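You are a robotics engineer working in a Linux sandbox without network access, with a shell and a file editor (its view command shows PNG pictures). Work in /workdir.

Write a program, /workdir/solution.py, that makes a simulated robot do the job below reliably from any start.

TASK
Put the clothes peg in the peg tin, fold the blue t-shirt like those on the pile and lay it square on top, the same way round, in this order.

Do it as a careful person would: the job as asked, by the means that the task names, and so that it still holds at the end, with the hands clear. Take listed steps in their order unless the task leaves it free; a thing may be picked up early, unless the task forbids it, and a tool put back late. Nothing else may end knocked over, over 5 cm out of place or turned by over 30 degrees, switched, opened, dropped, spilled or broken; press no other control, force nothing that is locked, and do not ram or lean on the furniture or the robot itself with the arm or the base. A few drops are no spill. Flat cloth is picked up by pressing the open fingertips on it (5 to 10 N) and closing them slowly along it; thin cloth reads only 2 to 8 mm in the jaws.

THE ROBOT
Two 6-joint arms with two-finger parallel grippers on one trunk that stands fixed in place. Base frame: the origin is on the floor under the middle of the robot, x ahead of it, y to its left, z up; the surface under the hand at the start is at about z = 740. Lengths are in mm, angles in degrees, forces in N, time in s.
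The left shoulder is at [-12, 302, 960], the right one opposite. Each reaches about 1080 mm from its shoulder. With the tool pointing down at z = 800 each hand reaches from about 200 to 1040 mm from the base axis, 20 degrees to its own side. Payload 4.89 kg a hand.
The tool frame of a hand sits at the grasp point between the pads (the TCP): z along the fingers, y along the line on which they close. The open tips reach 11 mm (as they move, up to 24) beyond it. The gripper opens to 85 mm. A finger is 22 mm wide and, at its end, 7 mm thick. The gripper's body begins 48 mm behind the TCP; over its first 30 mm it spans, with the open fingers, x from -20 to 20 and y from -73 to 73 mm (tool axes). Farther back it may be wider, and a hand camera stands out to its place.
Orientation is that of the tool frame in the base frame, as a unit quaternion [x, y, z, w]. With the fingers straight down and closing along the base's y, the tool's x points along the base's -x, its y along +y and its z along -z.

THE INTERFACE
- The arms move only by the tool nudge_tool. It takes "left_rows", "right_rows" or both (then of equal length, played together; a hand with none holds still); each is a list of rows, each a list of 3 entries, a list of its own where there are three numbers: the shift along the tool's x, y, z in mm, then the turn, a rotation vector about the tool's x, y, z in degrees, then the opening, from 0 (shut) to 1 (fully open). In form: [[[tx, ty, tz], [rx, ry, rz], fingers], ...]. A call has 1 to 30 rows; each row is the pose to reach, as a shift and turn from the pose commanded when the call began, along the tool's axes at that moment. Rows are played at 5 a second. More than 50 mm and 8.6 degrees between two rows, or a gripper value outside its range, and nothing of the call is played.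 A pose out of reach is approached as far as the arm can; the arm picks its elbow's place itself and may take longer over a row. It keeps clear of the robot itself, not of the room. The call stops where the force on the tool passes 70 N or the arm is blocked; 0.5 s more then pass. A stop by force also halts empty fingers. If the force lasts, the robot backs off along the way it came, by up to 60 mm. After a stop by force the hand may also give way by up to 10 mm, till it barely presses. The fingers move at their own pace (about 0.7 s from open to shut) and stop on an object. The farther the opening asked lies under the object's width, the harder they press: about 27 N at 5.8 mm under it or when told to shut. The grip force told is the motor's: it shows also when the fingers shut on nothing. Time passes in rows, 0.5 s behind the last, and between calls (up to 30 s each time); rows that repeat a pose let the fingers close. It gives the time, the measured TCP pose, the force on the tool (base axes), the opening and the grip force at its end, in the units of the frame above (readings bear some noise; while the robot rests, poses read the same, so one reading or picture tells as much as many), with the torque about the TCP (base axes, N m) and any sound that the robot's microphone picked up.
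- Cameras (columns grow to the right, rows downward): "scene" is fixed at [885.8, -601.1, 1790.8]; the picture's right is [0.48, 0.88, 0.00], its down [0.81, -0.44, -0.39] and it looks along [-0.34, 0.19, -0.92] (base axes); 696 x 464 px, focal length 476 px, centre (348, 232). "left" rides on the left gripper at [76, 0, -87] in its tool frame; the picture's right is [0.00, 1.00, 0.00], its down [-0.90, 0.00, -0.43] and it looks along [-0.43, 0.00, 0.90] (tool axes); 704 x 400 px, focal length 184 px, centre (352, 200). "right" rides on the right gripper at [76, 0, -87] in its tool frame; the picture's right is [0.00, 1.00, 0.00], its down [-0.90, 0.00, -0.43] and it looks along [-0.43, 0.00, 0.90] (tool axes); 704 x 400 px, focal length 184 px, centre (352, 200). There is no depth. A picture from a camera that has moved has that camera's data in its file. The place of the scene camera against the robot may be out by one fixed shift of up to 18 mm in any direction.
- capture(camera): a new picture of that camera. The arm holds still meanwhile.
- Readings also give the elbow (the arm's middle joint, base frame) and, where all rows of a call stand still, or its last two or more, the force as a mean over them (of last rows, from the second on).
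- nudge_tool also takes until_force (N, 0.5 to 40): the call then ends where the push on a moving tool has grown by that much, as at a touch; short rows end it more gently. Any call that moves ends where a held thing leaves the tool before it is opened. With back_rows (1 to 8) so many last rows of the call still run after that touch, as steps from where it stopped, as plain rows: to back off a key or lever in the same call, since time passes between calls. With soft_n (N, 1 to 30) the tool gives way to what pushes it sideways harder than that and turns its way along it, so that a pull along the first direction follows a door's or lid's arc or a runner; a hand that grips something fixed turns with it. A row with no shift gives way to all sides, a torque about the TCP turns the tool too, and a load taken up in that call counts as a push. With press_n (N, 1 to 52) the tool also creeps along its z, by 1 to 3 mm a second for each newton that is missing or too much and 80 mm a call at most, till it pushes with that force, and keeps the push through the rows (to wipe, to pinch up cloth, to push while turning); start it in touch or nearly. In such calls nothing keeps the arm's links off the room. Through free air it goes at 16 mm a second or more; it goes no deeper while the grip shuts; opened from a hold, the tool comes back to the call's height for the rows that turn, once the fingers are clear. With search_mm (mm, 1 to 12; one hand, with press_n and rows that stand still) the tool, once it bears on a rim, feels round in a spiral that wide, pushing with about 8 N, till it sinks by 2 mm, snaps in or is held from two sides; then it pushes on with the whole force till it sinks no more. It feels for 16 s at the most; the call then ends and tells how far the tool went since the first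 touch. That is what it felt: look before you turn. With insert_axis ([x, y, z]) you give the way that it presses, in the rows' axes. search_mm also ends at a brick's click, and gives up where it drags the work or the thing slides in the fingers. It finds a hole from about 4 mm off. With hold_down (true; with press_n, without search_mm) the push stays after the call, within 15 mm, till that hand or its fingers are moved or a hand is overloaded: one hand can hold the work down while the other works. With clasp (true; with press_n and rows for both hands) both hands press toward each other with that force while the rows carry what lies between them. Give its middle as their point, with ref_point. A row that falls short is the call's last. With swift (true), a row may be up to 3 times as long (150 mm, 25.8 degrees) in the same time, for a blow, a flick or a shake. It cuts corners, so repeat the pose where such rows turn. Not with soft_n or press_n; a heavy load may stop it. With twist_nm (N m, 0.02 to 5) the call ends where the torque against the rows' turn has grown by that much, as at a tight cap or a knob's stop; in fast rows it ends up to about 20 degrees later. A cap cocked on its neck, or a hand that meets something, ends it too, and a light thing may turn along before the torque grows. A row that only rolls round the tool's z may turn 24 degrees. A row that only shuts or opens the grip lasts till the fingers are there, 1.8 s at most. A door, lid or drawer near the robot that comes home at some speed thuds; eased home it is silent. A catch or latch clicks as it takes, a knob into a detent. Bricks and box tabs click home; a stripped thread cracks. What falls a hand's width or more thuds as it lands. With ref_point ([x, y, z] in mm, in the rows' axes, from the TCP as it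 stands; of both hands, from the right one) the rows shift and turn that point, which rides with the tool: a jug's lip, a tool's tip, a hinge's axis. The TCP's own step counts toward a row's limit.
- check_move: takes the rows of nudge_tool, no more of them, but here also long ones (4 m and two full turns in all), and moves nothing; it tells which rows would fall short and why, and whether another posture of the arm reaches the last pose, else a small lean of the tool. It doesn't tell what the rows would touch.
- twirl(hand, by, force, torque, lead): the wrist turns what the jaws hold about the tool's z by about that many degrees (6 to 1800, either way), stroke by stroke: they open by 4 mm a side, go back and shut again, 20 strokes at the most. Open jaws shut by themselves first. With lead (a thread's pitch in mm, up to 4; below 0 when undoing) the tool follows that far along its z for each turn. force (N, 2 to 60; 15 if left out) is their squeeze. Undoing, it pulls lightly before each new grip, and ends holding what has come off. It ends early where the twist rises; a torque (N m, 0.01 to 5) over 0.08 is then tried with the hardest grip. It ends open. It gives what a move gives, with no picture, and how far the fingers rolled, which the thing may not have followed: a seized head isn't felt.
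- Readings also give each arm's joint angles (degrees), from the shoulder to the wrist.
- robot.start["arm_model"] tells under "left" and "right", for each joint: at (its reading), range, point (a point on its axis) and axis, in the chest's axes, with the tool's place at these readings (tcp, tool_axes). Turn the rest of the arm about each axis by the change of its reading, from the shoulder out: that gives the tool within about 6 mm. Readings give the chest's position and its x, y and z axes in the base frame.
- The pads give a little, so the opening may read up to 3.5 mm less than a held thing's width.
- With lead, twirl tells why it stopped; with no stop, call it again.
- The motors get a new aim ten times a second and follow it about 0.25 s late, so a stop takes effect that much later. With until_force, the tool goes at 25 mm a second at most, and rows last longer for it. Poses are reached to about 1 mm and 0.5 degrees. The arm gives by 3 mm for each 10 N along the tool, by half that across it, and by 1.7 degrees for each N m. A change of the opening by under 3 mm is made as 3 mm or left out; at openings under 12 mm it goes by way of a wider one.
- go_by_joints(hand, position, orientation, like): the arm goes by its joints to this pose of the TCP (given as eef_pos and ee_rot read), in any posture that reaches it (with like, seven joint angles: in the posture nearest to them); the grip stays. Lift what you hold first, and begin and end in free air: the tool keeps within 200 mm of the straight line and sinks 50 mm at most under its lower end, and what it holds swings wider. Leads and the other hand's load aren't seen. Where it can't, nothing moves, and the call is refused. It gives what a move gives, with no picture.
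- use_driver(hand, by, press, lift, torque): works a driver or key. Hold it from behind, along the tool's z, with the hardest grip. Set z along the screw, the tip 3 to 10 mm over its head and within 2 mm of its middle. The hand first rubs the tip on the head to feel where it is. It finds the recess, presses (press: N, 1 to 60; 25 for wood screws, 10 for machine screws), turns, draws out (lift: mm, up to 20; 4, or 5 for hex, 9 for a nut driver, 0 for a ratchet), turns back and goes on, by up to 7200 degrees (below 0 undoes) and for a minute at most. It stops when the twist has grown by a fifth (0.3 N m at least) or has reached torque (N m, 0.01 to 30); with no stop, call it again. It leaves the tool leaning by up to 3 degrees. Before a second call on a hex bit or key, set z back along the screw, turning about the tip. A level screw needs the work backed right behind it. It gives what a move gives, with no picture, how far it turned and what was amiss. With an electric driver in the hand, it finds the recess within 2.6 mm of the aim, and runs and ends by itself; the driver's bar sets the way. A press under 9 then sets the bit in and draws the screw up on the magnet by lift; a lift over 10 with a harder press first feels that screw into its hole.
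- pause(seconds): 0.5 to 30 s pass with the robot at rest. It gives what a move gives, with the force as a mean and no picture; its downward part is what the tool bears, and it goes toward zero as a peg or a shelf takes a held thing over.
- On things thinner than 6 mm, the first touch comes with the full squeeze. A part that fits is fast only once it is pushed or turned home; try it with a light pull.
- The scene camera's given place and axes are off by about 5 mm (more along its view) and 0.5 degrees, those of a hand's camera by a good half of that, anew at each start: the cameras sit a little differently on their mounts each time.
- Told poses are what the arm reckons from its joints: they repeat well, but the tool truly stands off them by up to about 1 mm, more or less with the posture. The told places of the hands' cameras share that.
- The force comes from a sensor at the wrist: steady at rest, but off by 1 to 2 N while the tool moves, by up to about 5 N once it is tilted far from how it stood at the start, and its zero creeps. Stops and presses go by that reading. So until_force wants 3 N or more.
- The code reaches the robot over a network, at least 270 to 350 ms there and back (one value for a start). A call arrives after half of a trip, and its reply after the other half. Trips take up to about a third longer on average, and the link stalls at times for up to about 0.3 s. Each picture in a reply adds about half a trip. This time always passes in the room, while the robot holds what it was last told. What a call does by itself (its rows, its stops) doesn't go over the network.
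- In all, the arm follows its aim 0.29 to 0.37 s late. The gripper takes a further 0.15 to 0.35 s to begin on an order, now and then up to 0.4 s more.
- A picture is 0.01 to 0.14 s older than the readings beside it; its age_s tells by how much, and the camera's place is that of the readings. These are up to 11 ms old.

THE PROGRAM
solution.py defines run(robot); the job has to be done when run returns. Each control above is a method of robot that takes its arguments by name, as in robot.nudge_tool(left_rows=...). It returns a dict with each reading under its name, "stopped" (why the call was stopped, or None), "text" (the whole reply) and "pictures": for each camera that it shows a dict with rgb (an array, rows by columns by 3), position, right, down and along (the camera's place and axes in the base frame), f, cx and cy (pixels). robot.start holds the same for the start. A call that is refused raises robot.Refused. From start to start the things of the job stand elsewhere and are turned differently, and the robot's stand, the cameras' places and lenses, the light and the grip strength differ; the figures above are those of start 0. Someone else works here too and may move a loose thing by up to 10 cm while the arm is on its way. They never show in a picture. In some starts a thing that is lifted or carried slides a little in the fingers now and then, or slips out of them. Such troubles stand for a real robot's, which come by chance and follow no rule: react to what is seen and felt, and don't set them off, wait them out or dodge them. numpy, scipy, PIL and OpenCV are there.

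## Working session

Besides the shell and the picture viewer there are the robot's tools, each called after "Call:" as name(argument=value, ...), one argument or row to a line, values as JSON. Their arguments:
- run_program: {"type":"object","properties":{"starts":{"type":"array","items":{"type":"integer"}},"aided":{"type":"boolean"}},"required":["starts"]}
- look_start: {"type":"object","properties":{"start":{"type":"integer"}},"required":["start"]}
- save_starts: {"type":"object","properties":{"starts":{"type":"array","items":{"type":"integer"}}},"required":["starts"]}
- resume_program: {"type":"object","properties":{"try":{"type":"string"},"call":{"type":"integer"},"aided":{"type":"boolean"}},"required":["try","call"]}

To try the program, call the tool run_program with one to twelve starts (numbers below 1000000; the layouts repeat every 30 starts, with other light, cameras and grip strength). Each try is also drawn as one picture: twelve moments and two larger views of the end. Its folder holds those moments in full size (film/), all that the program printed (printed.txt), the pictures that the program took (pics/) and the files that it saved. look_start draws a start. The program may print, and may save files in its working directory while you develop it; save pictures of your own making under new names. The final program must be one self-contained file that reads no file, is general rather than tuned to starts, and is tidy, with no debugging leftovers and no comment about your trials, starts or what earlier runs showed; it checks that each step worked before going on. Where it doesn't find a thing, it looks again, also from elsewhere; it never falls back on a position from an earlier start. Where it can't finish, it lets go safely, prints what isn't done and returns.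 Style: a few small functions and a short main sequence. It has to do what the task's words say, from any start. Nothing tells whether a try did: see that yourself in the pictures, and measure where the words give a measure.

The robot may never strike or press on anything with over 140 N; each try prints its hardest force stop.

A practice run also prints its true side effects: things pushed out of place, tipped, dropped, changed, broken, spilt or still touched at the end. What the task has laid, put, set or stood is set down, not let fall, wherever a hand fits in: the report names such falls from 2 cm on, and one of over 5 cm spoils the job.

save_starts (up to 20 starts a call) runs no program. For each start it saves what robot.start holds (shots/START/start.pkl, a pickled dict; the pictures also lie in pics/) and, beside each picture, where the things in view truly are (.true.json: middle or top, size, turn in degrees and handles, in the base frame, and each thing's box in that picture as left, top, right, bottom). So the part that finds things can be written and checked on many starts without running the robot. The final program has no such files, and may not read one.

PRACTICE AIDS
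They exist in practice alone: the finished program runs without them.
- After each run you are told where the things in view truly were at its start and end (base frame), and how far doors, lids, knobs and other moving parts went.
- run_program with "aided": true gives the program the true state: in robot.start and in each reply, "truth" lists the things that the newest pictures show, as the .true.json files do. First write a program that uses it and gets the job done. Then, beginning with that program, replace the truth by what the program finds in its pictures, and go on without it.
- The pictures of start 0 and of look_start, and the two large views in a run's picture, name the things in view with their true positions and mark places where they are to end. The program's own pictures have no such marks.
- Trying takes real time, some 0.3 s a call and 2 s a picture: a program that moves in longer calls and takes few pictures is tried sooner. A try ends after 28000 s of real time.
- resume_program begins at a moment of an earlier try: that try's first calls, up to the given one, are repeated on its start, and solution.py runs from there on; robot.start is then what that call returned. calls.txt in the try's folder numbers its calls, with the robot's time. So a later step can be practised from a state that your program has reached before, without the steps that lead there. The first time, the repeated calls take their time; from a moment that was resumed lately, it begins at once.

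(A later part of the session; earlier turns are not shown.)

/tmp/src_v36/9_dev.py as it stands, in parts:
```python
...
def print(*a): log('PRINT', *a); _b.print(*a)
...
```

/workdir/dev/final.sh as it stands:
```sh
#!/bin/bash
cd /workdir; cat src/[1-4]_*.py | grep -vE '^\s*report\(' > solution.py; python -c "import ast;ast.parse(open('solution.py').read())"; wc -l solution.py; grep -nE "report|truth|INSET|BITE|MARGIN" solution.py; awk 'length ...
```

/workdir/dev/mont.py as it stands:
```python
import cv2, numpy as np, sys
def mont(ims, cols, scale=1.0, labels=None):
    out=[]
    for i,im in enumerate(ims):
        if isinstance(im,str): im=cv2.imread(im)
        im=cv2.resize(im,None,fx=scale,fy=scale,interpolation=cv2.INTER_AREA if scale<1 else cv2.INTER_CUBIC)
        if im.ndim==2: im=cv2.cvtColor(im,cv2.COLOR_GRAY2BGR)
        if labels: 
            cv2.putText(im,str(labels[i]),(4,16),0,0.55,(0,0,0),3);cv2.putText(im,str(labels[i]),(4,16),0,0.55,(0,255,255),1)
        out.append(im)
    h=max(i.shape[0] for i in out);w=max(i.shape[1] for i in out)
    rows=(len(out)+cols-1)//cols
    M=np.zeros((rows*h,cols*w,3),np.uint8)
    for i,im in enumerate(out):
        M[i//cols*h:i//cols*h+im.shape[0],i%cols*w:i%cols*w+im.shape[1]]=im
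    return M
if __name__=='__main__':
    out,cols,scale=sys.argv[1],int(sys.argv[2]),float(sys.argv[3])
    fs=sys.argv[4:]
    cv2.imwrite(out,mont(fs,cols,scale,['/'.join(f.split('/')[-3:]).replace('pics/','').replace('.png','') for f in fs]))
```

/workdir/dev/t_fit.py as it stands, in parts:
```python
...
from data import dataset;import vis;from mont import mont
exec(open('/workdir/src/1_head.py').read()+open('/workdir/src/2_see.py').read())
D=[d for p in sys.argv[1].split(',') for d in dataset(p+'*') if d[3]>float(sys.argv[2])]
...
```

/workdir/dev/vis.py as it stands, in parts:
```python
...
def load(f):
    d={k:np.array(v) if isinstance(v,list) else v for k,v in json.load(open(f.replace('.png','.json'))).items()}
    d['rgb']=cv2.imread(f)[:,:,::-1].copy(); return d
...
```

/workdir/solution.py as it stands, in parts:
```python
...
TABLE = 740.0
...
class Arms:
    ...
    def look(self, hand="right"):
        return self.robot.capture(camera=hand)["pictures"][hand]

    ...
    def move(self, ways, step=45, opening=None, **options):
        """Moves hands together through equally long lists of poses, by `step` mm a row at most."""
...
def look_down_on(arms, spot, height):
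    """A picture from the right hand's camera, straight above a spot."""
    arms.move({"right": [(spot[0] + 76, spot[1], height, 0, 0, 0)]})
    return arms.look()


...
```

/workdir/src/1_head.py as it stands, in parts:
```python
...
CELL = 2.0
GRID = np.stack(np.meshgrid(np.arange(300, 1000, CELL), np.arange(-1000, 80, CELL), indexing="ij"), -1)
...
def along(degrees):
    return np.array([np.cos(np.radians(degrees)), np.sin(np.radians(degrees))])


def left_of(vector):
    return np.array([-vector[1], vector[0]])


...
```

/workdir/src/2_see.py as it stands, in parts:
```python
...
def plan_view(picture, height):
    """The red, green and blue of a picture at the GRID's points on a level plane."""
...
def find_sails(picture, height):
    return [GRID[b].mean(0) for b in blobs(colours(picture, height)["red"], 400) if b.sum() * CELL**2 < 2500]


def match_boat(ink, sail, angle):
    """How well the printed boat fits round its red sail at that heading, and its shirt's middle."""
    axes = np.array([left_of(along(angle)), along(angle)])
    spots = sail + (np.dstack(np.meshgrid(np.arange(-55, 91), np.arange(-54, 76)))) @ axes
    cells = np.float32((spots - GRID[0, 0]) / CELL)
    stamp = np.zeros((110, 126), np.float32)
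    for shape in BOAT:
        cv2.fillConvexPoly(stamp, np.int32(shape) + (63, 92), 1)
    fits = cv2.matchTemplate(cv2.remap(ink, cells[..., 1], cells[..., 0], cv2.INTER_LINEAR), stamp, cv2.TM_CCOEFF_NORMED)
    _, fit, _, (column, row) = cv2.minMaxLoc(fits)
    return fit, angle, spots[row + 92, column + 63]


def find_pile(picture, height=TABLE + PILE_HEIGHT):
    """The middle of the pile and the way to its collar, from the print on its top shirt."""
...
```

```bash
cd /workdir; cat src/4_task.py
```

```text
# ---------------------------------------------------------------------------------- the peg

def nearest(things, spot, name):
    require(things, f"the {name} is not where it was")
    return min(things, key=lambda thing: length(thing[0] - spot))


def feel_down(arms, spot, yaw, height):
    """Lowers the right hand to a height over the table; says whether nothing was in its way."""
    arms.move({"right": [(*spot, TABLE + 95, yaw, 0, 0)]}, step=25)
    arms.move({"right": [(*spot, TABLE + height, yaw, 0, 0)]}, step=5, until_force=4)
    return arms.pose("right")[2] < TABLE + height + 12


def grasp_peg(arms, spot, angle):
    """Homes in on the peg until two looks agree, and grips it across its middle."""
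    for _ in range(5):
        yaw = wrap(angle, 180)
        arms.move({"right": [(*spot, TABLE + 140, yaw, 0, 0)]}, opening=0.55)
        aim, (spot, angle) = spot, nearest(find_pegs(arms.look()), spot, "peg")
        if length(spot - aim) < 4 and abs(wrap(angle - yaw, 180)) < 8:
            require(feel_down(arms, spot, yaw, 27), "something is in the way to the peg")
            arms.jaws(["right"], 0)
            break
    require(arms.holds("right", 8), "the peg was missed")


def look_into_tin(arms, tin, height=250):
    """Homes in on the tin from above; gives its middle and whether the peg lies in it."""
    for _ in range(4):
        picture = look_down_on(arms, tin, TABLE + height)
        found = find_tin(picture)
        if found is None:
            height += 80
        elif length(found - tin) < 20:
            return found, sees_peg_in(picture, found)
        else:
            tin = found
    raise Setback("the tin is not where it was")


def put_peg_in_tin(arms):
    tin, done = look_into_tin(arms, search(arms, find_tin, "tin"))
    if done:
        return True
    spot, angle = search(arms, lambda picture: next(iter(find_pegs(picture)), None), "peg")
    heap = find_shirt(arms.look())
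    lane = max(spot[0], 700 if heap is None else GRID[heap][:, 0].max() + 90)
    grasp_peg(arms, spot, angle)
    held = arms.pose("right")
    way = [(lane, held[1], TABLE + 70, held[3], 0, 0), (lane, tin[1] + 190, TABLE + 70, 0, 0, 0)]
    way = way if held[1] > tin[1] + 190 else [raised(held, 70)]
    arms.move({"right": [raised(held, 40), *way, raised(way[-1], 60)]}, step=35)
    for _ in range(3):
        tin = look_into_tin(arms, tin, 150)[0]
        require(arms.holds("right", 8), "the peg slipped")
        if feel_down(arms, tin, 0, 30):
            let_go(arms, ["right"])
            return look_into_tin(arms, tin)[1]
        arms.move({"right": [raised(arms.pose("right"), 70)]})
    raise Setback("the peg catches on the tin")


# ---------------------------------------------------------------------------------- spreading

def spread(arms, middle, angle, hang):
    """Lifts the shirt in both hands, pulls it taut and draws it down onto the table toward the robot."""
    x, y = middle
    top = TABLE + hang + 70
    start, width = arms.middle(), length(arms.line())
    turn = wrap(angle - heading(arms.line()))
    carry(arms, [(*start[:2], start[2] + 110, angle - turn),
                 ((start[0] + 620) / 2, (start[1] + y) / 2, top - 120, angle - turn / 2),
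                 (620, y, top, angle)], width - 10)
    carry(arms, [(620, y, top, angle)], 570, step=8, until_force=3)
    far = min(x + hang + 50, 840)
    carry(arms, [(far, y, top, angle), (far - 10, y, top - 70, angle), (x + 70, y, TABLE + 65, angle),
                 (x, y, TABLE + 33, angle)], length(arms.line()) - 16, step=np.array([35, 30, 35, 25]))
    let_go(arms)


def loose_tip(shirt, side):
    """A tip to hang the shirt from: its far sleeve, a corner that hung free, or the tip of a heap."""
    with suppress(Setback):
        if shirt.match > 0.84 and shirt.openness > 0.55:
            return shirt.sleeve()
    free = shirt.points[(shirt.points[:, 1] < -70) | (shirt.points[:, 0] < 500)]
    require(len(free), "the shirt is out of reach")
    if shirt.openness > 0.36:
        return corner(free, along(25 * side))
    return free[np.linalg.norm(free - shirt.points.mean(0), axis=1).argmax()]


def shake_out(arms, points, tip):
    """Hangs the shirt from a tip, draws it out to the left and spreads it between its two ends."""
    spot, ridge = inside_corner(points, tip)
    pinch(arms, plan_pinches(arms, {"right": spot}, ridge), 0.6)
    held = arms.pose("right")
    way = [(560, -440, 1300), (560, -500, 1270), (520, -70, 820), (516, -35, TABLE + 33)]
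    arms.move({"right": [raised(held, 120)] + [reaching("right", (*p, held[3], 0, 0)) for p in way]})
    let_go(arms, ["right"])
    points = GRID[search(arms, find_shirt, "shirt")]
    ends = {hand: inside_corner(points, corner(points, along(SIDE[hand] * 90)))[0] for hand in HANDS}
    pinch(arms, plan_pinches(arms, ends), 0.6)
    tighten(arms)
    spread(arms, (430, -260), 90, hang=340)


def side_hold(arms, shirt):
    """Poses that take a hem corner and the shoulder or sleeve above it, and how to lay the shirt."""
    for side, (upper, slant) in product((1, -1), ((shirt.seam, 0), (shirt.sleeve, 16))):
        with suppress(Setback):
            hem, top = (inside_corner(shirt.points, tip)[0] for tip in (shirt.hem(side), upper(side)))
            turn = wrap(90 + slant - heading(top - hem))
            require(220 < length(top - hem) < 430 and abs(turn) < 115, "that side does not lie free")
            if upper == shirt.seam:
                shirt.neck(side)
            poses = plan_pinches(arms, {"left": top, "right": hem}, turn=turn)
            report("hold", side, slant, hem, top)
            return poses, (420, -278), 90 + slant
    return None


def lies_ready(shirt, picture):
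    """Whether the shirt lies flat and front up, collar to the left, with its far side drawn out."""
    with suppress(Setback):
        front_up = any(length(sail - shirt.place((0, 165))) < 70 for sail in find_sails(picture, TABLE + 4))
        report("state", shirt.match, shirt.openness, front_up, heading(shirt.down), shirt.stretch)
        report("sleeve", (shirt.sleeve() - shirt.neck()) @ shirt.across)
        return (front_up and shirt.openness > 0.77 and shirt.match > 0.88 and shirt.down[1] < -0.85
                and (shirt.sleeve() - shirt.neck()) @ shirt.across > 152)
    return False


def spread_out(arms):
    """Shakes the shirt out, then turns it over by its sides until it lies ready to be folded."""
    turns_left = 0
    for side in (-1, 1) * 7:
        picture = search(arms, lambda picture: None if find_shirt(picture) is None else picture, "shirt")
        shirt = Shirt(find_shirt(picture))
        if lies_ready(shirt, picture):
            return shirt
        hold = side_hold(arms, shirt) if turns_left and shirt.openness > 0.4 else None
        if hold:
            pinch(arms, hold[0], 0.55)
            spread(arms, *hold[1:], hang=390)
        else:
            report("shake", loose_tip(shirt, side))
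            shake_out(arms, shirt.points, loose_tip(shirt, side))
        turns_left = turns_left - 1 if hold else 3
    raise Setback("the shirt does not lie flat")


# ---------------------------------------------------------------------------------- folding

def fold_first_side(arms, shirt):
    """Lifts the shirt along a fold line and lays it front down: the flap falls onto its back."""
    hem = corner(shirt.points, shirt.down - shirt.across, shirt.hem(), HEM[0] - HEM_WIDTH / 2)
    shoulder = corner(shirt.points, shirt.across - 0.3 * shirt.down, shirt.neck(), SHOULDER_WIDTH / 2 - 40)
    inward = unit(hem - shoulder)
    pinch(arms, plan_pinches(arms, {"left": shoulder + 16 * inward, "right": hem - 14 * inward}), 0.5)
    spread(arms, (438, -258), 90, hang=330)


def mirrored(spot, start, end):
    normal = left_of(unit(end - start))
    return spot - 2 * normal * ((spot - start) @ normal)


def turn_over(arms, ends, rise, lean=(0, 0)):
    """Carries both pinches in a low arc to {hand: (x, y, z)}, leaning the fingers on the way."""
    ways = {}
    for hand in HANDS:
        start = arms.pose(hand)
        end = np.array([*ends[hand], start[3], *(start[4:] + lean)])
        apex = rise * length(end[:2] - start[:2])
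        ways[hand] = [reaching(hand, raised(start + part * (end - start), lift * apex))
                      for part, lift in ((0.1, 0.45), (0.4, 1), (0.9, 0.1), (1, 0))]
    arms.move(ways, step=22)


def fold_second_side(arms):
    """Folds the far side in so that the collar lies in the middle."""
    shirt = Shirt(search(arms, find_shirt, "shirt"))
    inward, down = -shirt.outward, left_of(shirt.outward)
    collar, hem, sleeve = (shirt.neck(1) + shirt.neck(-1)) / 2, shirt.hem(), shirt.sleeve()
    to_collar, to_hem = (shirt.near_edge + spot @ inward for spot in (collar, hem))
    report("first side", to_collar, to_hem, (hem - collar) @ down, shirt.match, shirt.openness)
    require(shirt.match > 0.88 and shirt.openness > 0.73 and abs(to_collar - SHOULDER_WIDTH / 2) < 17
            and 212 < to_hem < 252 and (hem - collar) @ down > 412, "the first side is not folded straight")
    fold = (collar + inward * (0.75 * SHOULDER_WIDTH + 6 - to_collar / 2), hem + inward * (HEM_WIDTH + 6 - to_hem))
    hem, sleeve = hem - 14 * (inward + down), inside_corner(shirt.points, sleeve, 17)[0]
    pinch(arms, plan_pinches(arms, {"left": sleeve, "right": hem}, heading(down)), 0.4)
    turn_over(arms, {"left": (*mirrored(sleeve, *fold), TABLE + 48),
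                     "right": (*(mirrored(hem, *fold) + 6 * down), TABLE + 38)}, 0.25, 40 * inward)
    let_go(arms, opening=0.2, wipe=-32 * inward)


def end_spots(points, down, inset, margin):
    """Where to pinch a folded shirt's lower end, `margin` in from its far and its near corner."""
    end = points[points @ down > (points @ down).max() - 45]
    return [edge_point(points, corner(end, across) - margin * across, down) - inset * down
            for across in (left_of(down), -left_of(down))]


def fold_in_half(arms):
    """Lays the hem up onto the shoulders."""
    mask = find_shirt(overview(arms), TABLE + 9)
    down, top, size, edges = outline(mask, along(-90))
    widths = np.ptp(edges, axis=1)
    report("strip", size, widths[::8], heading(down))
    require(size > 405 and widths.max() < SHOULDER_WIDTH + 20 and widths[:15].min() > SHOULDER_WIDTH - 22,
            "the sides are not folded straight")
    spots = dict(zip(("right", "left"), end_spots(GRID[mask], down, 13, 21)))
    pinch(arms, plan_pinches(arms, spots), 0.45)
    crease = top + CREASE * down
    turn_over(arms, {h: (*mirrored(spots[h], crease, crease + left_of(down)), TABLE + 48) for h in HANDS}, 0.36)
    let_go(arms, opening=0.25)


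def see_packet(arms):
    """Checks the folded shirt; gives its points and the way to its last fold."""
    mask = find_shirt(overview(arms), TABLE + 16)
    down, _, size, edges = outline(mask, along(-90))
    report("packet", size, np.ptp(edges, axis=1)[::4], heading(down))
    require(abs(size - CREASE - 12) < 20 and np.ptp(edges) < SHOULDER_WIDTH + 28, "the last fold is not square")
    return GRID[mask], down


# ---------------------------------------------------------------------------------- the pile

class Pile:
    """The pile's middle and the way to its collars, followed by the print that shows on top."""

    def __init__(self, arms):
        self.arms, self.middle, self.up, self.home = arms, None, None, None
        self.uncover()

    def axes(self):
        return np.array([left_of(self.up), self.up])

    def uncover(self):
        self.height, self.print_off, self.print_turn = PILE_HEIGHT, np.zeros(2), 0

    def cover(self, middle, up):
        """Notes how the print of the shirt that now hides the pile lies on it."""
        self.height, self.print_off = LAID_HEIGHT, self.axes() @ (middle - self.middle)
        self.print_turn = wrap(heading(up) - heading(self.up))

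    def measure(self):
        picture = look_down_on(self.arms, self.middle - (40, 0), TABLE + 300)
        found = find_pile(picture, TABLE + self.height) or find_pile(overview(self.arms), TABLE + self.height)
        require(found, "the pile is not to be seen")
        self.up = along(heading(found[1]) - self.print_turn)
        self.middle = found[0] - self.print_off @ self.axes()

    def slide_to(self, end):
        """Pushes the pile sideways with both open fingertips against its lowest shirt."""
        start = self.middle
        push = left_of(self.up) * np.sign(left_of(self.up) @ (end - start))

        def behind(middle, back, z):
            return (*(middle - (FOLDED_WIDTH / 2 + 12 + back) * push), TABLE + z, heading(push), *(15 * push))

        self.arms.move({"right": [behind(start, 50, 220), behind(start, 50, 70), behind(start, 50, 21),
                                  behind(end, 0, 21), behind(end, 40, 23), behind(end, 40, 220)]},
                       step=np.array([45, 40, 15, 14, 15, 40]), opening=1)
        self.middle = end
        self.measure()

    def fetch(self, y):
        self.middle = search(self.arms, find_pile, "pile")[0]
        self.measure()
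        self.home = self.middle if self.home is None else self.home
        self.slide_to(np.array([min(self.home[0], 500), y]))
        require(abs(self.middle[1] - y) < 40, "the pile did not come along")

    def is_home(self):
        return self.home is None or length(self.middle - self.home) < 30

    def put_back(self):
        if abs(self.middle[1] - self.home[1]) > 20:
            self.slide_to(self.home + (6, 0))
        report("back", self.middle - self.home, heading(self.up))
        return self.is_home()


def lay_on_pile(arms, points, down, pile):
    """Hangs the folded shirt from its last fold and draws it over the pile, front up."""
    up, angle = pile.up, heading(pile.up) + 90
    spots = dict(zip(HANDS, end_spots(points, down, 11, 22)))
    pinch(arms, plan_pinches(arms, spots, ground=TABLE + 5, turn=wrap(heading(up) - heading(down))), 0.58)
    start, width = arms.middle()[:2], length(arms.line()) + 1
    turn = wrap(angle - heading(arms.line()))
    top = TABLE + PILE_HEIGHT + 24
    edge = pile.middle - up * FOLDED_LENGTH / 2
    hung, beyond = start - 140 * down, edge + 250 * up
    carry(arms, [(*(start - 25 * down), TABLE + 90, angle - turn), (*hung, TABLE + 270, angle - turn),
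                 (*((hung + beyond) / 2), top + 245, angle - turn / 2), (*beyond, top + 245, angle)],
          width, tuck=TUCK, step=28)
    end = edge + 31 * up
    carry(arms, [(*beyond, top + 160, angle), (*(end + 38 * up), top + 44, angle), (*(end + 10 * up), top + 28, angle),
                 (*end, top + 24, angle)], width, tuck=0, lean=10 * up, step=np.array([20, 22, 12, 12]))
    carry(arms, [(*(end - 25 * up), top + rise, angle) for rise in (30, 70, 200)],
          width, tuck=0, lean=10 * up, step=np.array([6, 20, 45]), opening=0.36)


def check_neat(arms, pile, slack=0):
    """The shirt has to lie front up, square, its collar in the middle and flush with the pile."""
    arms.move({"left": [PARK]})
    picture = look_down_on(arms, pile.middle, TABLE + 380)
    mask, front = find_shirt(picture, TABLE + PILE_HEIGHT + 14), find_pile(picture, TABLE + LAID_HEIGHT)
    require(mask is not None and front, "the shirt's front does not show")
    pile.cover(*front)
    spots = (GRID[mask] - pile.middle) @ pile.axes().T
    beyond = np.array([spots.max(0), -spots.min(0)]) - (FOLDED_WIDTH / 2, FOLDED_LENGTH / 2)
    down, top, _, edges = outline(mask, -pile.up)
    bumps = edges - np.vander(np.arange(len(edges)), 2) @ np.polyfit(np.arange(len(edges)), edges, 1)
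    aside = (front[0] + 90 * front[1] - top) @ left_of(down)
    askew = wrap(heading(-down) - heading(pile.up))
    report("laid", beyond.T.ravel(), np.ptp(edges, axis=1)[::4], abs(bumps).max(), askew, aside, pile.print_turn, pile.print_off)
    faults = np.array([abs(beyond).max(), abs(beyond.sum(0)).max(), abs(bumps).max(), abs(aside), abs(askew)])
    require(all(faults < np.array([20, 20, 10, 19, 7]) + slack), "the shirt does not lie neatly on the pile")


def clear_pile(arms, pile):
    """Takes the shirt off the pile and out of its way, and slides the pile back."""
    points = GRID[search(arms, lambda picture: find_shirt(picture, TABLE + PILE_HEIGHT), "shirt")]
    in_the_way = points[(points[:, 0] < pile.middle[0] + 120) & (points[:, 1] < pile.middle[1] + 170)]
    if len(in_the_way) < 500:
        pile.uncover()
        pile.measure()
        return pile.put_back()
    spot = edge_point(in_the_way, in_the_way.mean(0), -pile.up) + 16 * pile.up
    arms.move({"right": [(*spot, TABLE + 130, heading(pile.up) + 90, 0, 0)]}, opening=0.6)
    arms.move({"right": [raised(arms.pose("right"), -104)]}, step=10, until_force=3)
    held = arms.pose("right")
    pinch(arms, {"right": held}, 0.6)
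    way = [(*(spot + 60 * pile.up), 950), (*(spot + 120 * pile.up), 1200), (600, -400, 1200),
           (770, -280, 1180), (750, -280, TABLE + 70)]
    arms.move({"right": [reaching("right", (*p, held[3], 0, 0)) for p in way]}, step=30)
    let_go(arms, ["right"], 0.6)
    return False


def fold_onto_pile(arms, pile):
    if pile.home is not None and (pile.height == LAID_HEIGHT or not pile.is_home()):
        require(persist(arms, lambda: clear_pile(arms, pile), 5), "the pile is not back in its place")
    fold_first_side(arms, spread_out(arms))
    fold_second_side(arms)
    fold_in_half(arms)
    points, down = see_packet(arms)
    pile.fetch(points[:, 1].min() - 130)
    lay_on_pile(arms, points, down, pile)
    check_neat(arms, pile)
    require(persist(arms, pile.put_back, 3), "the pile is not back in its place")
    check_neat(arms, pile, slack=4)
    return True


# ---------------------------------------------------------------------------------- the job

def set_down(arms):
    """Lowers whatever is still held onto the middle of the table and frees both hands."""
    lifted = [h for h in HANDS if arms.holds(h) and arms.pose(h)[2] > TABLE + 110][-1:]
    let_go(arms, [h for h in HANDS if h not in lifted], 0.6)
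    for hand in lifted:
        if hand == "right":
            arms.move({"left": [PARK]})
        else:
            arms.move({"right": [(450, -650, 1130, 0, 0, 0)]})
        now = arms.pose(hand)
        arms.move({hand: [reaching(hand, (620, -220, now[2], now[3], 0, 0)),
                          (510, -150, TABLE + 45, now[3], 0, 0)]}, step=30)
        let_go(arms, [hand], 0.6)


def persist(arms, step, tries):
    """Repeats a step until it has checked that it is done."""
    for _ in range(tries):
        try:
            if step():
                return True
        except (Setback, arms.robot.Refused) as trouble:
            print("Setback:", trouble)
            try:
                set_down(arms)
            except (Setback, arms.robot.Refused):
                arms.jaws(HANDS, 1)
    return False


def run(robot):
    arms = Arms(robot)
    pile = Pile(arms)
    if not persist(arms, lambda: put_peg_in_tin(arms), 6):
        print("Not done: the peg is not in the tin, and the t-shirt is not folded.")
    elif persist(arms, lambda: fold_onto_pile(arms, pile), 8):
        print("Done.")
    else:
        if not pile.is_home():
            persist(arms, pile.put_back, 2)
        print("Not done: the t-shirt does not lie neatly folded on the pile.")
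```

```bash
cd /workdir; python - <<'E'
p='src/2_see.py'
s=open(p).read()
old="""    fits = cv2.matchTemplate(cv2.remap(ink, cells[..., 1], cells[..., 0], cv2.INTER_LINEAR), stamp, cv2.TM_CCOEFF_NORMED)
    _, fit, _, (column, row) = cv2.minMaxLoc(fits)
"""
new="""    patch = cv2.remap(ink, cells[..., 1], cells[..., 0], cv2.INTER_LINEAR)
    _, fit, _, (column, row) = cv2.minMaxLoc(cv2.matchTemplate(patch, stamp, cv2.TM_CCOEFF_NORMED))
"""
assert old in s
open(p,'w').write(s.replace(old,new))
E
dev/final.sh; cp -r src /tmp/src_v42; cat src/9_dev.py; cat dev/lastview.py; ls dev; ls | head -50
```

```text
859 solution.py


# ---- dev hooks
import time as _time, builtins as _b
_log = open('log.txt', 'a')
def log(*a): _b.print(*a, file=_log, flush=True)
def print(*a): log('PRINT', *a); _b.print(*a)
def report(*a): log('R', *[x if isinstance(x, (str, bool)) else np.round(np.asarray(x, float), 2 if np.abs(x).max() < 1.5 else 0).tolist() for x in a])
class _Spy:
    def __init__(s, r):
        s.r = r; s.start = r.start; s.Refused = r.Refused; s.n = 0; s.t0 = _time.time(); s.truth = {t['name']: t for t in r.start.get('truth', [])}
    def nudge_tool(s, **k):
        import inspect
        r = s.r.nudge_tool(**k); s.n += 1; a = Arms(s); a.state = r
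        who = '<'.join([f.function for f in inspect.stack(0)[1:] if f.function not in ('play', 'move', 'jaws', '<lambda>')][:2])
        sh = [arm_shape(h, a.pose(h))[0] for h in HANDS]
        log(f"#{s.n} [{_time.time()-s.t0:.0f} t={r['t']:.0f}] {who}", *[f"{h[0]} {a.pose(h).round().astype(int).tolist()} F{np.round(r[h+'_force']).astype(int).tolist()} g{r[h+'_finger_gap']}/{r[h+'_gripper_force']:.0f}" for h in HANDS if h + '_rows' in k],
            f"gap{gap_between(*sh):.0f}/{min(map(gap_to_sideboard, sh)):.0f}", (r['stopped'] or '')[:90])
        return r
    def pause(s, **k):
        s.n += 1; return s.r.pause(**k)
    def capture(s, camera):
        r = s.r.capture(camera=camera); s.n += 1
        s.truth.update({t['name']: t for t in r.get('truth', [])}); t = s.truth.get('blue t-shirt')
        P=[(*[round(x) for x in q['centre'][:2]],round(q['yaw'])) for q in r.get('truth', []) if q['name']=='folded t-shirt']
        log(f'#{s.n} cap {camera}', *P, *(([[round(x) for x in c] for c in t['own_corners']], t['neck'], t['lies_open'], t['top_z'], *([[[round(x) for x in c] for c in t['corners']]] if t['centre'][2]>780 and t['lies_open']>0.2 else [])) if t else ()))
        return r
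_run = run
def run(robot):
    robot = _Spy(robot)
    if 'entry' in globals():
        arms = Arms(robot)
        arms.opening = {h: min(1, robot.start[h + '_finger_gap'] / 85) if robot.start[h + '_finger_gap'] > 20 else 0 for h in HANDS}
        entry(arms)
    else: _run(robot)
"""lastview.py RUN..: last hand picture, rectified, and the scene at the end"""
import sys,glob;sys.path.insert(0,'/workdir/dev')
from pv import *
ims=[];names=[]
for r in sys.argv[1:]:
  for d in sorted(glob.glob(f'/workdir/runs/{r}_start*')):
    f=sorted(glob.glob(d+'/pics/*_right.png'))[-1];p=load(f)
    ims.append(cv2.resize(pv(f,798,*p['position'][:2],165,0.75),(400,400)));names.append(d[14:])
cv2.imwrite('/tmp/a.png',mont(ims,4,1,names))
__pycache__
at.py
b1.py
base.py
build.sh
data.py
dry.py
dry2.py
ds.py
e1.py
e2.py
e3.py
e4.py
e5.py
e6.py
exp.py
fin.py
final.sh
flow.sh
laid.py
lastview.py
lay.py
lres.py
m1.png
m2.png
mix.py
mock.py
mont.py
mot.py
pv.py
res.py
seq.py
show.py
sp.py
stages.py
t_find.py
t_fit.py
t_fit2.py
t_hold.py
t_hold2.py
t_neat.py
t_pile.py
t_roll.py
v.sh
vis.py
x.sh
x1.py
x2.py
dev
pics
runs
shots
solution.py
src
start0
```

Call:
run_program(
  starts=[2001,2002,2003],
)

```text
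start 2001: the program ran to its end; ended at 340 s after 107 calls; force stops 0; side effects: none; picture: runs/042_start2001/film.png
truly, at the start (base frame, mm): clothes peg middle [523.0, -80.0, 748.0], turned -68.0 degrees; peg tin middle [703.0, -722.0, 765.0], turned -110.0 degrees; blue t-shirt middle [559.0, -393.0, 774.0], its own corners (two of the hem, then the upper outer ends) [[551.0, -437.0, 741.0], [531.0, -386.0, 742.0], [548.0, -277.0, 741.0], [616.0, -433.0, 741.0]], the middle of its top edge [559.0, -364.0, 796.0], 18% lying open; coffee jug middle [827.0, 200.0, 975.0], turned 0.0 degrees; folded t-shirt middle [485.0, -794.0, 771.0], turned -90.0 degrees; folded t-shirt middle [487.0, -794.0, 750.0], turned -91.0 degrees; radio tuning knob middle [949.0, 141.0, 956.0], turned to 0.0 degrees (shut 0.0, open 270.0)
truly, at the end (base frame, mm): clothes peg middle [702.0, -722.0, 752.0], turned 0.0 degrees; peg tin middle [703.0, -722.0, 765.0], turned -110.0 degrees; blue t-shirt middle [483.0, -777.0, 795.0], its own corners (two of the hem, then the upper outer ends) [[570.0, -706.0, 786.0], [566.0, -805.0, 784.0], [524.0, -706.0, 797.0], [495.0, -797.0, 800.0]], the middle of its top edge [604.0, -756.0, 782.0], 27% lying open; folded t-shirt middle [491.0, -791.0, 771.0], turned -87.0 degrees; folded t-shirt middle [496.0, -780.0, 750.0], turned -86.0 degrees; coffee jug middle [827.0, 200.0, 975.0], turned 0.0 degrees; tablet dish middle [690.0, 395.0, 910.0], turned 180.0 degrees
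truly, parts that move: radio tuning knob turns from 0 (shut) to 270 (open) degrees: 0 at the start, 0 to 0 on the way, 0 at the end; radio volume knob turns from 0 (shut) to 270 (open) degrees: 0 at the start, 0 to 0 on the way, 0 at the end
Done.

start 2002: the program ran to its end; ended at 355 s after 109 calls; force stops 0; side effects: none; picture: runs/042_start2002/film.png
truly, at the start (base frame, mm): clothes peg middle [548.0, -106.0, 748.0], turned -117.0 degrees; peg tin middle [721.0, -720.0, 765.0], turned -84.0 degrees; blue t-shirt middle [561.0, -371.0, 772.0], its own corners (two of the hem, then the upper outer ends) [[482.0, -375.0, 741.0], [554.0, -367.0, 741.0], [610.0, -469.0, 741.0], [506.0, -294.0, 741.0]], the middle of its top edge [645.0, -394.0, 745.0], 20% lying open; folded t-shirt middle [510.0, -828.0, 771.0], turned -91.0 degrees; folded t-shirt middle [512.0, -829.0, 750.0], turned -92.0 degrees
truly, at the end (base frame, mm): clothes peg middle [721.0, -722.0, 752.0], turned -179.0 degrees; peg tin middle [721.0, -720.0, 765.0], turned -84.0 degrees; blue t-shirt middle [512.0, -823.0, 797.0], its own corners (two of the hem, then the upper outer ends) [[590.0, -758.0, 783.0], [591.0, -865.0, 783.0], [580.0, -790.0, 799.0], [541.0, -852.0, 796.0]], the middle of its top edge [629.0, -822.0, 778.0], 28% lying open; folded t-shirt middle [513.0, -823.0, 771.0], turned -92.0 degrees; folded t-shirt middle [516.0, -826.0, 750.0], turned -92.0 degrees; coffee jug middle [827.0, 200.0, 975.0], turned 0.0 degrees; tablet dish middle [690.0, 395.0, 910.0], turned 180.0 degrees
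truly, parts that move: radio tuning knob turns from 0 (shut) to 270 (open) degrees: 0 at the start, 0 to 0 on the way, 0 at the end; radio volume knob turns from 0 (shut) to 270 (open) degrees: 0 at the start, 0 to 0 on the way, 0 at the end
Done.

start 2003: the program ran to its end; ended at 2665 s after 784 calls; force stops 0; side effects: none; picture: runs/042_start2003/film.png
truly, at the start (base frame, mm): clothes peg middle [548.0, -120.0, 748.0], turned -127.0 degrees; peg tin middle [719.0, -764.0, 765.0], turned -91.0 degrees; blue t-shirt middle [561.0, -371.0, 772.0], its own corners (two of the hem, then the upper outer ends) [[482.0, -375.0, 741.0], [554.0, -367.0, 741.0], [610.0, -469.0, 741.0], [506.0, -294.0, 741.0]], the middle of its top edge [645.0, -394.0, 745.0], 20% lying open; folded t-shirt middle [498.0, -810.0, 771.0], turned -83.0 degrees; folded t-shirt middle [502.0, -804.0, 750.0], turned -84.0 degrees; coffee jug middle [827.0, 200.0, 975.0], turned 0.0 degrees; radio tuning knob middle [949.0, 141.0, 956.0], turned to 0.0 degrees (shut 0.0, open 270.0)
truly, at the end (base frame, mm): clothes peg middle [719.0, -762.0, 752.0], turned 178.0 degrees; peg tin middle [719.0, -763.0, 765.0], turned -91.0 degrees; blue t-shirt middle [519.0, -123.0, 754.0], its own corners (two of the hem, then the upper outer ends) [[570.0, -4.0, 751.0], [516.0, -12.0, 750.0], [586.0, -101.0, 748.0], [484.0, -122.0, 752.0]], the middle of its top edge [532.0, -27.0, 744.0], 24% lying open; coffee jug middle [827.0, 200.0, 975.0], turned 0.0 degrees; tablet dish middle [690.0, 395.0, 910.0], turned 180.0 degrees
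truly, parts that move: radio tuning knob turns from 0 (shut) to 270 (open) degrees: 0 at the start, 0 to 0 on the way, 0 at the end; radio volume knob turns from 0 (shut) to 270 (open) degrees: 0 at the start, 0 to 0 on the way, 0 at the end
Setback: the pile is not to be seen
Setback: the left hand fell short
Setback: the pile is not to be seen
Setback: the pile is not to be seen
Setback: the pile is not to be seen
Setback: the first side is not folded straight
Setback: the pile is not to be seen
Setback: the pile is not to be seen
Not done: the t-shirt does not lie neatly folded on the pile.
```

View /workdir/runs/042_start2003/film.png

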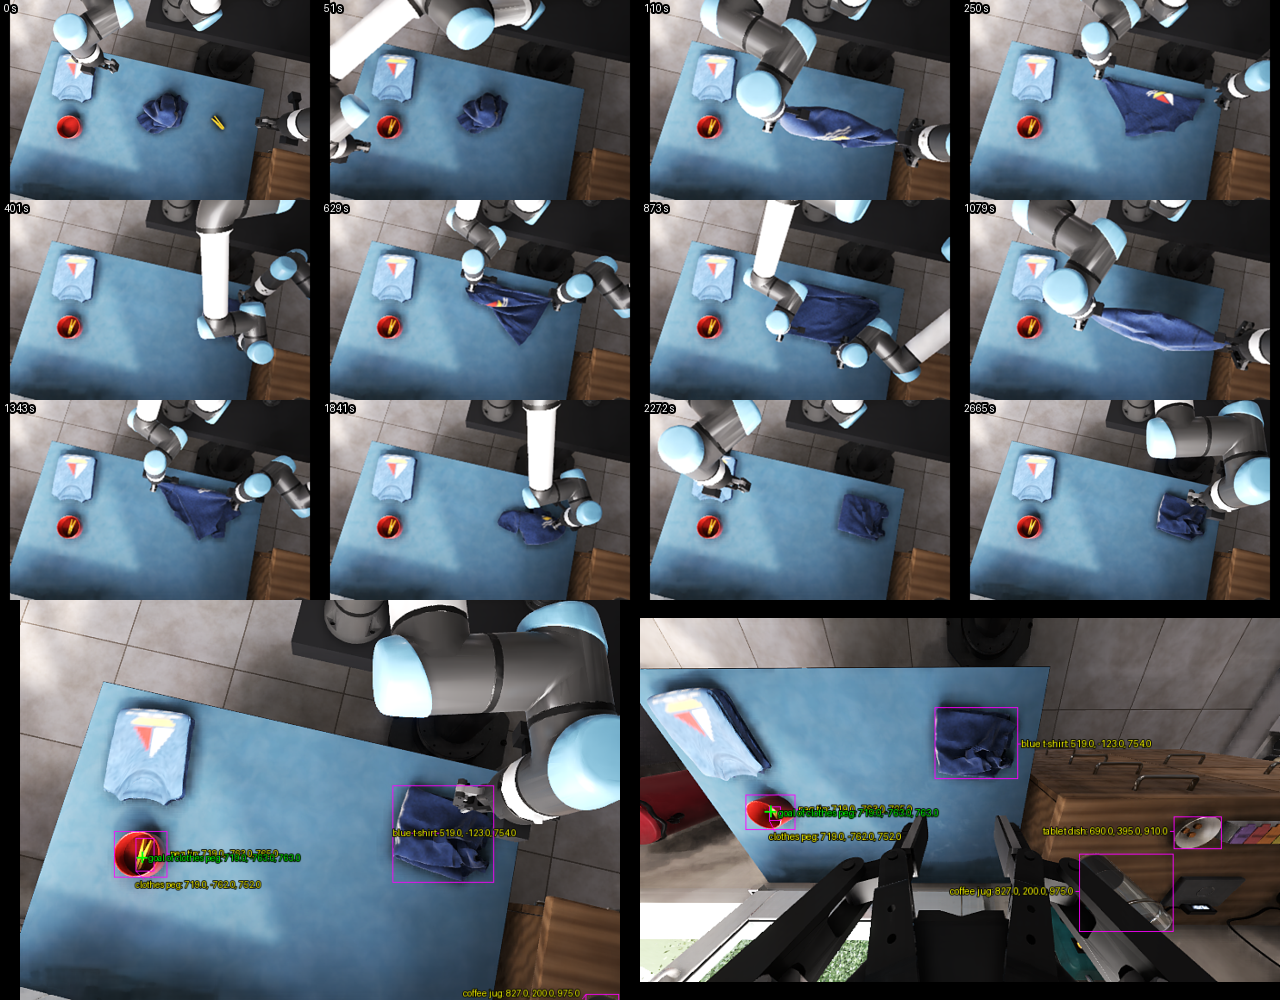

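```bash
cd /workdir; ls runs/042_start2003/pics | grep png | head -60; cat dev/pv.py dev/t_pile.py; head -130 runs/042_start2003/calls.txt | tail -50 | cut -c1-100
```

```text
000_left.png
000_right.png
000_scene.png
002_right.png
005_right.png
007_right.png
008_right.png
011_right.png
013_right.png
022_right.png
024_right.png
027_right.png
035_right.png
037_right.png
049_right.png
066_right.png
076_right.png
089_right.png
099_right.png
112_right.png
123_right.png
134_right.png
145_right.png
153_right.png
161_right.png
163_right.png
165_right.png
167_right.png
169_right.png
172_right.png
176_right.png
185_right.png
195_right.png
204_right.png
213_right.png
223_right.png
232_right.png
243_right.png
253_right.png
261_right.png
271_right.png
281_right.png
291_right.png
301_right.png
310_right.png
318_right.png
325_right.png
327_right.png
330_right.png
332_right.png
334_right.png
336_right.png
340_right.png
348_right.png
359_right.png
369_right.png
377_right.png
387_right.png
396_right.png
406_right.png
"""pv.py file:z:cx:cy ... : enlarged top views about a point"""
import sys;sys.path.insert(0,'/workdir/dev')
from vis import *;from mont import mont
def pv(f,z,cx,cy,half=160,res=0.6):
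    p=load(f);xs=np.arange(cx+half,cx-half,-res);ys=np.arange(cy+half,cy-half,-res)
    G=np.stack(np.broadcast_arrays(xs[:,None],ys[None,:],z),-1)
    uv=np.nan_to_num(project(p,G),nan=-9).astype(np.float32)-0.5
    im=cv2.remap(np.ascontiguousarray(p['rgb']),uv[...,0],uv[...,1],cv2.INTER_CUBIC)
    im=np.clip(255*(im/255.)**0.75,0,255).astype(np.uint8)
    for x in range(300,1000,50):
        r=int((cx+half-x)/res)
        if 0<=r<len(xs): im[r,::6]=255;cv2.putText(im,str(x),(0,r),0,0.4,(255,255,0))
    for y in range(-1000,100,50):
        c=int((cy+half-y)/res)
        if 0<=c<len(ys): im[::6,c]=255;cv2.putText(im,str(y),(c,len(xs)-4),0,0.4,(255,255,0))
    return im[:,:,::-1].copy()
if __name__=='__main__':
    A=[a.split(':') for a in sys.argv[1:]]
    cv2.imwrite('/tmp/a.png',mont([pv(a[0],*map(float,a[1:])) for a in A],min(3,len(A))))
import sys,json,glob,re;sys.path.insert(0,'/workdir/dev')
import vis
exec(''.join(open(f).read() for f in sorted(glob.glob('/workdir/src/[1-4]_*.py'))))
cases=[]
for d in sorted(glob.glob('/workdir/shots/*')):
    T=[t for t in json.load(open(d+'/pics/000_right.true.json'))['things'] if t['name']=='folded t-shirt' and t['centre'][2]>760]
    if not T: continue
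    p=vis.load(d+'/pics/000_right.png');c=T[0]['centre']
    uv=vis.project(p,np.array([[c[0]+25,c[1]-60,782.],[c[0]-100,c[1]-60,782.]]))
    if uv[:,1].max()<226 and uv.min()>2: cases.append((d+'/pics/000_right.png',c[0],c[1],T[0]['yaw']))
n0=len(cases)
for d in sorted(glob.glob('/workdir/runs/0[23][2468]_start*')):
    if not glob.glob(d+'/log.txt'): continue
    L=open(d+'/log.txt').read().split('\n');fs=sorted(glob.glob(d+'/pics/*_right.png'));fs=fs[len(fs)-sum(' cap right' in l for l in L):];n=-1;k=0
    for i,l in enumerate(L):
        if 'lay_on' in l: break
        if ' cap right' in l:
            n+=1;m=re.findall(r'\((-?\d+), (-?\d+), (-?\d+)\)',l)
            if 'measure' in L[i-1] and len(m)==2: cases.append((fs[n],*map(float,m[0])))
print(n0,len(cases))
def channel(p,mode):
    r,g,b=plan_view(p,782)
    return r if mode==0 else np.minimum((r+4)/(b+4),1.0).astype(np.float32) if mode==1 else np.minimum((r+4)/(np.maximum(b,g)+4),.95).astype(np.float32)
for mode in (0,1,2):
    out=[]
    for f,x,y,yaw in cases:
        p=vis.load(f);ch=channel(p,mode);u=along(yaw+90);sail=np.array([x,y])-17*left_of(u)-45*u
        fit,a,m=max(match_boat(ch,sail,yaw+90+t) for t in np.arange(-5,5.1,0.5));d=m-(x,y)
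        out.append((fit,d@u,d@left_of(u),a-yaw-90))
    out=np.array(out)
    for o in (out[:n0],out[n0:]): print(mode,'fit',np.sort(o[:,0])[:6].round(2),np.median(o[:,0]).round(2),'mean',o[:,1:].mean(0).round(1),'sd',o[:,1:].std(0).round(1),'max',abs(o[:,1:]-o[:,1:].mean(0)).max(0).round(1))
res=[]
for f,x,y,yaw in cases:
    p=vis.load(f);r,g,b=plan_view(p,782);u=along(yaw+90);sail=np.array([x,y])-17*left_of(u)-48*u
    near=np.linalg.norm(GRID-sail,axis=2)<25
    k=int(500/4);res.append((np.sort(((r-4)/g)[near])[-k],np.sort((r/b)[near])[-k],f[9:],any(length(s-sail)<25 for s in find_sails(p,782))))
for x in sorted(res)[:12]: print(x)
print(sum(not x[3] for x in res))
81 247.2 s nudge_tool
82 249.8 s nudge_tool
83 253.5 s nudge_tool
84 254.0 s capture
85 259.0 s nudge_tool
86 270.5 s nudge_tool
87 274.1 s nudge_tool
88 276.6 s nudge_tool
89 283.3 s nudge_tool
90 285.2 s nudge_tool
91 287.7 s nudge_tool
92 291.3 s nudge_tool
93 291.7 s capture
94 297.1 s nudge_tool
95 304.8 s nudge_tool
96 308.1 s nudge_tool
97 310.3 s nudge_tool
98 317.0 s nudge_tool
99 318.9 s nudge_tool
100 321.3 s nudge_tool
101 325.1 s nudge_tool
102 325.6 s capture
103 331.2 s nudge_tool
104 338.3 s nudge_tool
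105 341.6 s nudge_tool
106 343.8 s nudge_tool
107 349.9 s nudge_tool
108 351.7 s nudge_tool
109 354.2 s nudge_tool
110 357.9 s nudge_tool
111 358.3 s capture
112 363.9 s nudge_tool
113 371.3 s nudge_tool
114 375.2 s nudge_tool
115 376.9 s nudge_tool
116 379.9 s nudge_tool
117 383.8 s nudge_tool
118 384.2 s capture
119 389.6 s nudge_tool
120 394.5 s nudge_tool
121 401.0 s nudge_tool
122 402.7 s nudge_tool
123 405.2 s nudge_tool
124 407.9 s nudge_tool
125 408.3 s capture
126 409.8 s nudge_tool
127 410.2 s capture
128 413.1 s nudge_tool
129 413.5 s capture
130 417.1 s nudge_tool
```

```bash
cd /workdir; cat > dev/t_p2.py <<'E'
import sys,json,glob,re;sys.path.insert(0,'/workdir/dev')
import vis
from mont import mont
exec(''.join(open(f).read() for f in sorted(glob.glob('/workdir/src/[1-4]_*.py'))))
ims=[];names=[]
for n in ('000','161','163','165','167','169'):
    p=vis.load(f'runs/042_start2003/pics/{n}_right.png')
    print(n,np.round(p['position']),find_sails(p,782),find_pile(p))
    r,g,b=plan_view(p,782);u=along(7);sail=np.array([498,-810])-17*left_of(u)-45*u
    i,j=((sail-GRID[0,0])/CELL).astype(int);print('sail',r[i,j],g[i,j],b[i,j],'cloth',r[i+30,j],g[i+30,j],b[i+30,j], 'white',r[i,j+17],g[i,j+17],b[i,j+17])
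    ink=np.minimum((r+4)/(b+4),1);print(match_boat(ink,sail,7))
    ims.append(p['rgb'][:,:,::-1].copy());names.append(n)
cv2.imwrite('/tmp/a.png',mont(ims,2,1,names))
E
python dev/t_p2.py; grep -c . runs/042_start2003/calls.txt; ls -la --time-style=full-iso runs/042_start200*/film.png runs/042_start200*/pics/000_right.png
```

```text
000 [ 407. -624. 1115.] [] None
sail 253.43597 225.2183 229.94722 cloth 236.50662 254.34888 254.25948 white 254.73547 254.8216 254.6187
(0.5969504117965698, 7, array([ 499.37574559, -804.79353055]))
161 [ 543. -278. 1302.] [] None
sail 254.66953 254.69438 253.93143 cloth 254.9055 254.91553 254.96902 white 254.80934 254.75401 254.69548
(0.061739232391119, 7, array([ 492.14900103, -819.78600077]))
163 [ 542. -279. 1300.] [] None
sail 254.96036 254.39632 253.48412 cloth 254.77386 254.70018 254.68895 white 254.63258 254.96292 254.87129
(0.0676748976111412, 7, array([ 492.14900103, -819.78600077]))
165 [ 498. -601. 1236.] [] None
sail 251.69946 223.47897 221.2488 cloth 245.53876 254.58531 254.56322 white 254.81679 254.70628 254.71472
(0.4298139214515686, 7, array([ 500.24642239, -803.67911506]))
167 [ 696. -150. 1237.] [] None
sail 0.0 0.0 0.0 cloth 0.0 0.0 0.0 white 0.0 0.0 0.0
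(0.0, 7, array([ 492.14900103, -819.78600077]))
169 [ 696. -750. 1236.] [] None
sail 0.0 0.0 0.0 cloth 207.19104 239.43098 239.4588 white 0.0 0.0 0.0
(0.316765159368515, 7, array([ 509.56253719, -797.49769087]))
784
-rw-r--r-- 1 agent agent 1489571 1970-01-01 00:00:00.000000000 +0000 runs/042_start2001/film.png
-rw-r--r-- 1 agent agent  393536 1970-01-01 00:00:00.000000000 +0000 runs/042_start2001/pics/000_right.png
-rw-r--r-- 1 agent agent 1490190 1970-01-01 00:00:00.000000000 +0000 runs/042_start2002/film.png
-rw-r--r-- 1 agent agent  348636 1970-01-01 00:00:00.000000000 +0000 runs/042_start2002/pics/000_right.png
-rw-r--r-- 1 agent agent 1560900 1970-01-01 00:00:00.000000000 +0000 runs/042_start2003/film.png
-rw-r--r-- 1 agent agent  348530 1970-01-01 00:00:00.000000000 +0000 runs/042_start2003/pics/000_right.png
```

View /tmp/a.png

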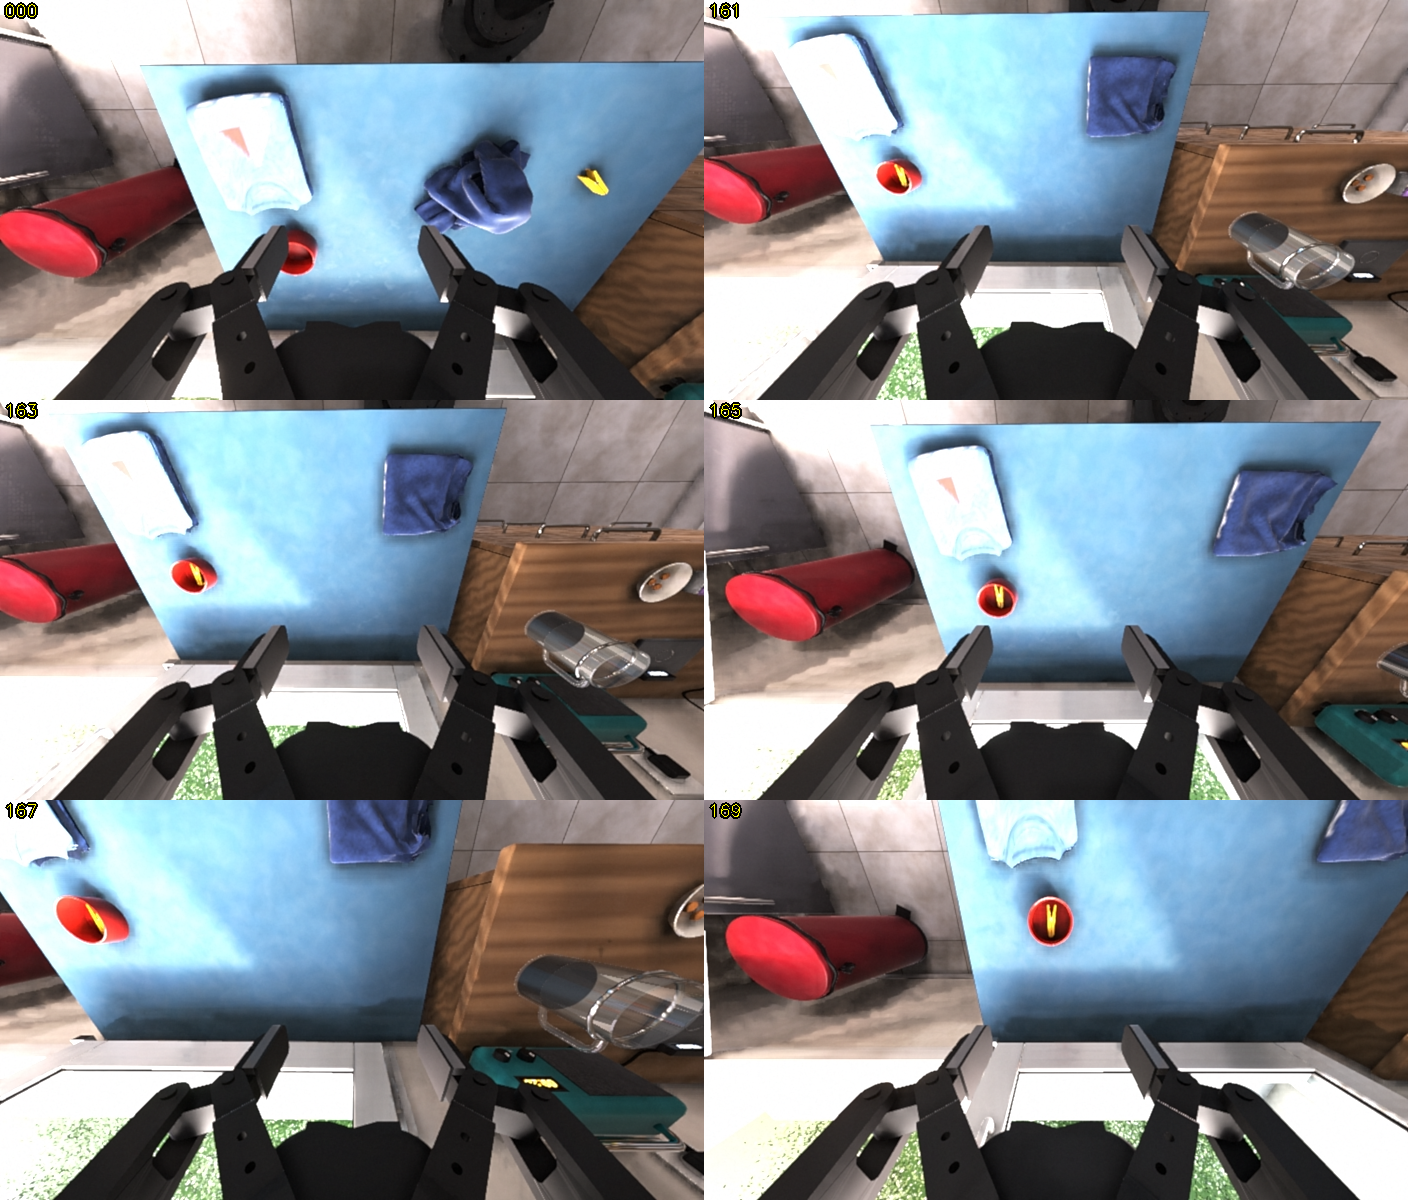

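```bash
cd /workdir; cat dev/x.sh dev/build.sh; head -22 runs/042_start2003/calls.txt | tr '\n' ';'; cp solution.py /tmp/sol_042.py
cat > dev/x3.py <<'E'
def entry(arms):
    for h in (300,220,170,130):
        look_down_on(arms, np.array([470,-810]), TABLE+h)
    arms.look("scene")
    arms.move({"right":[(546,-810,TABLE+200,0,0,0)]},opening=0); arms.look()
    look_down_on(arms, np.array([500,-810]), TABLE+380)
E
dev/build.sh dev/x3.py; tail -12 solution.py
```

```text
#!/bin/bash
cd /workdir; cat src/[1-4]_*.py src/9_dev.py dev/$1 > solution.py; echo "$2" >> solution.py; python -c "import ast;ast.parse(open('solution.py').read())"
#!/bin/bash
cd /workdir; cat src/[1-4]_*.py src/9_dev.py $1 > solution.py
1 3.0 s nudge_tool;2 3.4 s capture;3 7.3 s nudge_tool;4 7.7 s capture;5 11.5 s nudge_tool;6 11.9 s capture;7 12.5 s capture;8 15.5 s nudge_tool;9 16.0 s capture;10 17.4 s nudge_tool;11 17.8 s capture;12 19.5 s nudge_tool;13 23.4 s nudge_tool;14 25.2 s nudge_tool;15 31.1 s nudge_tool;16 33.1 s nudge_tool;17 33.5 s capture;18 35.2 s nudge_tool;19 35.6 s capture;20 37.3 s nudge_tool;21 37.7 s capture;22 40.9 s nudge_tool;    robot = _Spy(robot)
    if 'entry' in globals():
        arms = Arms(robot)
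        arms.opening = {h: min(1, robot.start[h + '_finger_gap'] / 85) if robot.start[h + '_finger_gap'] > 20 else 0 for h in HANDS}
        entry(arms)
    else: _run(robot)
def entry(arms):
    for h in (300,220,170,130):
        look_down_on(arms, np.array([470,-810]), TABLE+h)
    arms.look("scene")
    arms.move({"right":[(546,-810,TABLE+200,0,0,0)]},opening=0); arms.look()
    look_down_on(arms, np.array([500,-810]), TABLE+380)
```

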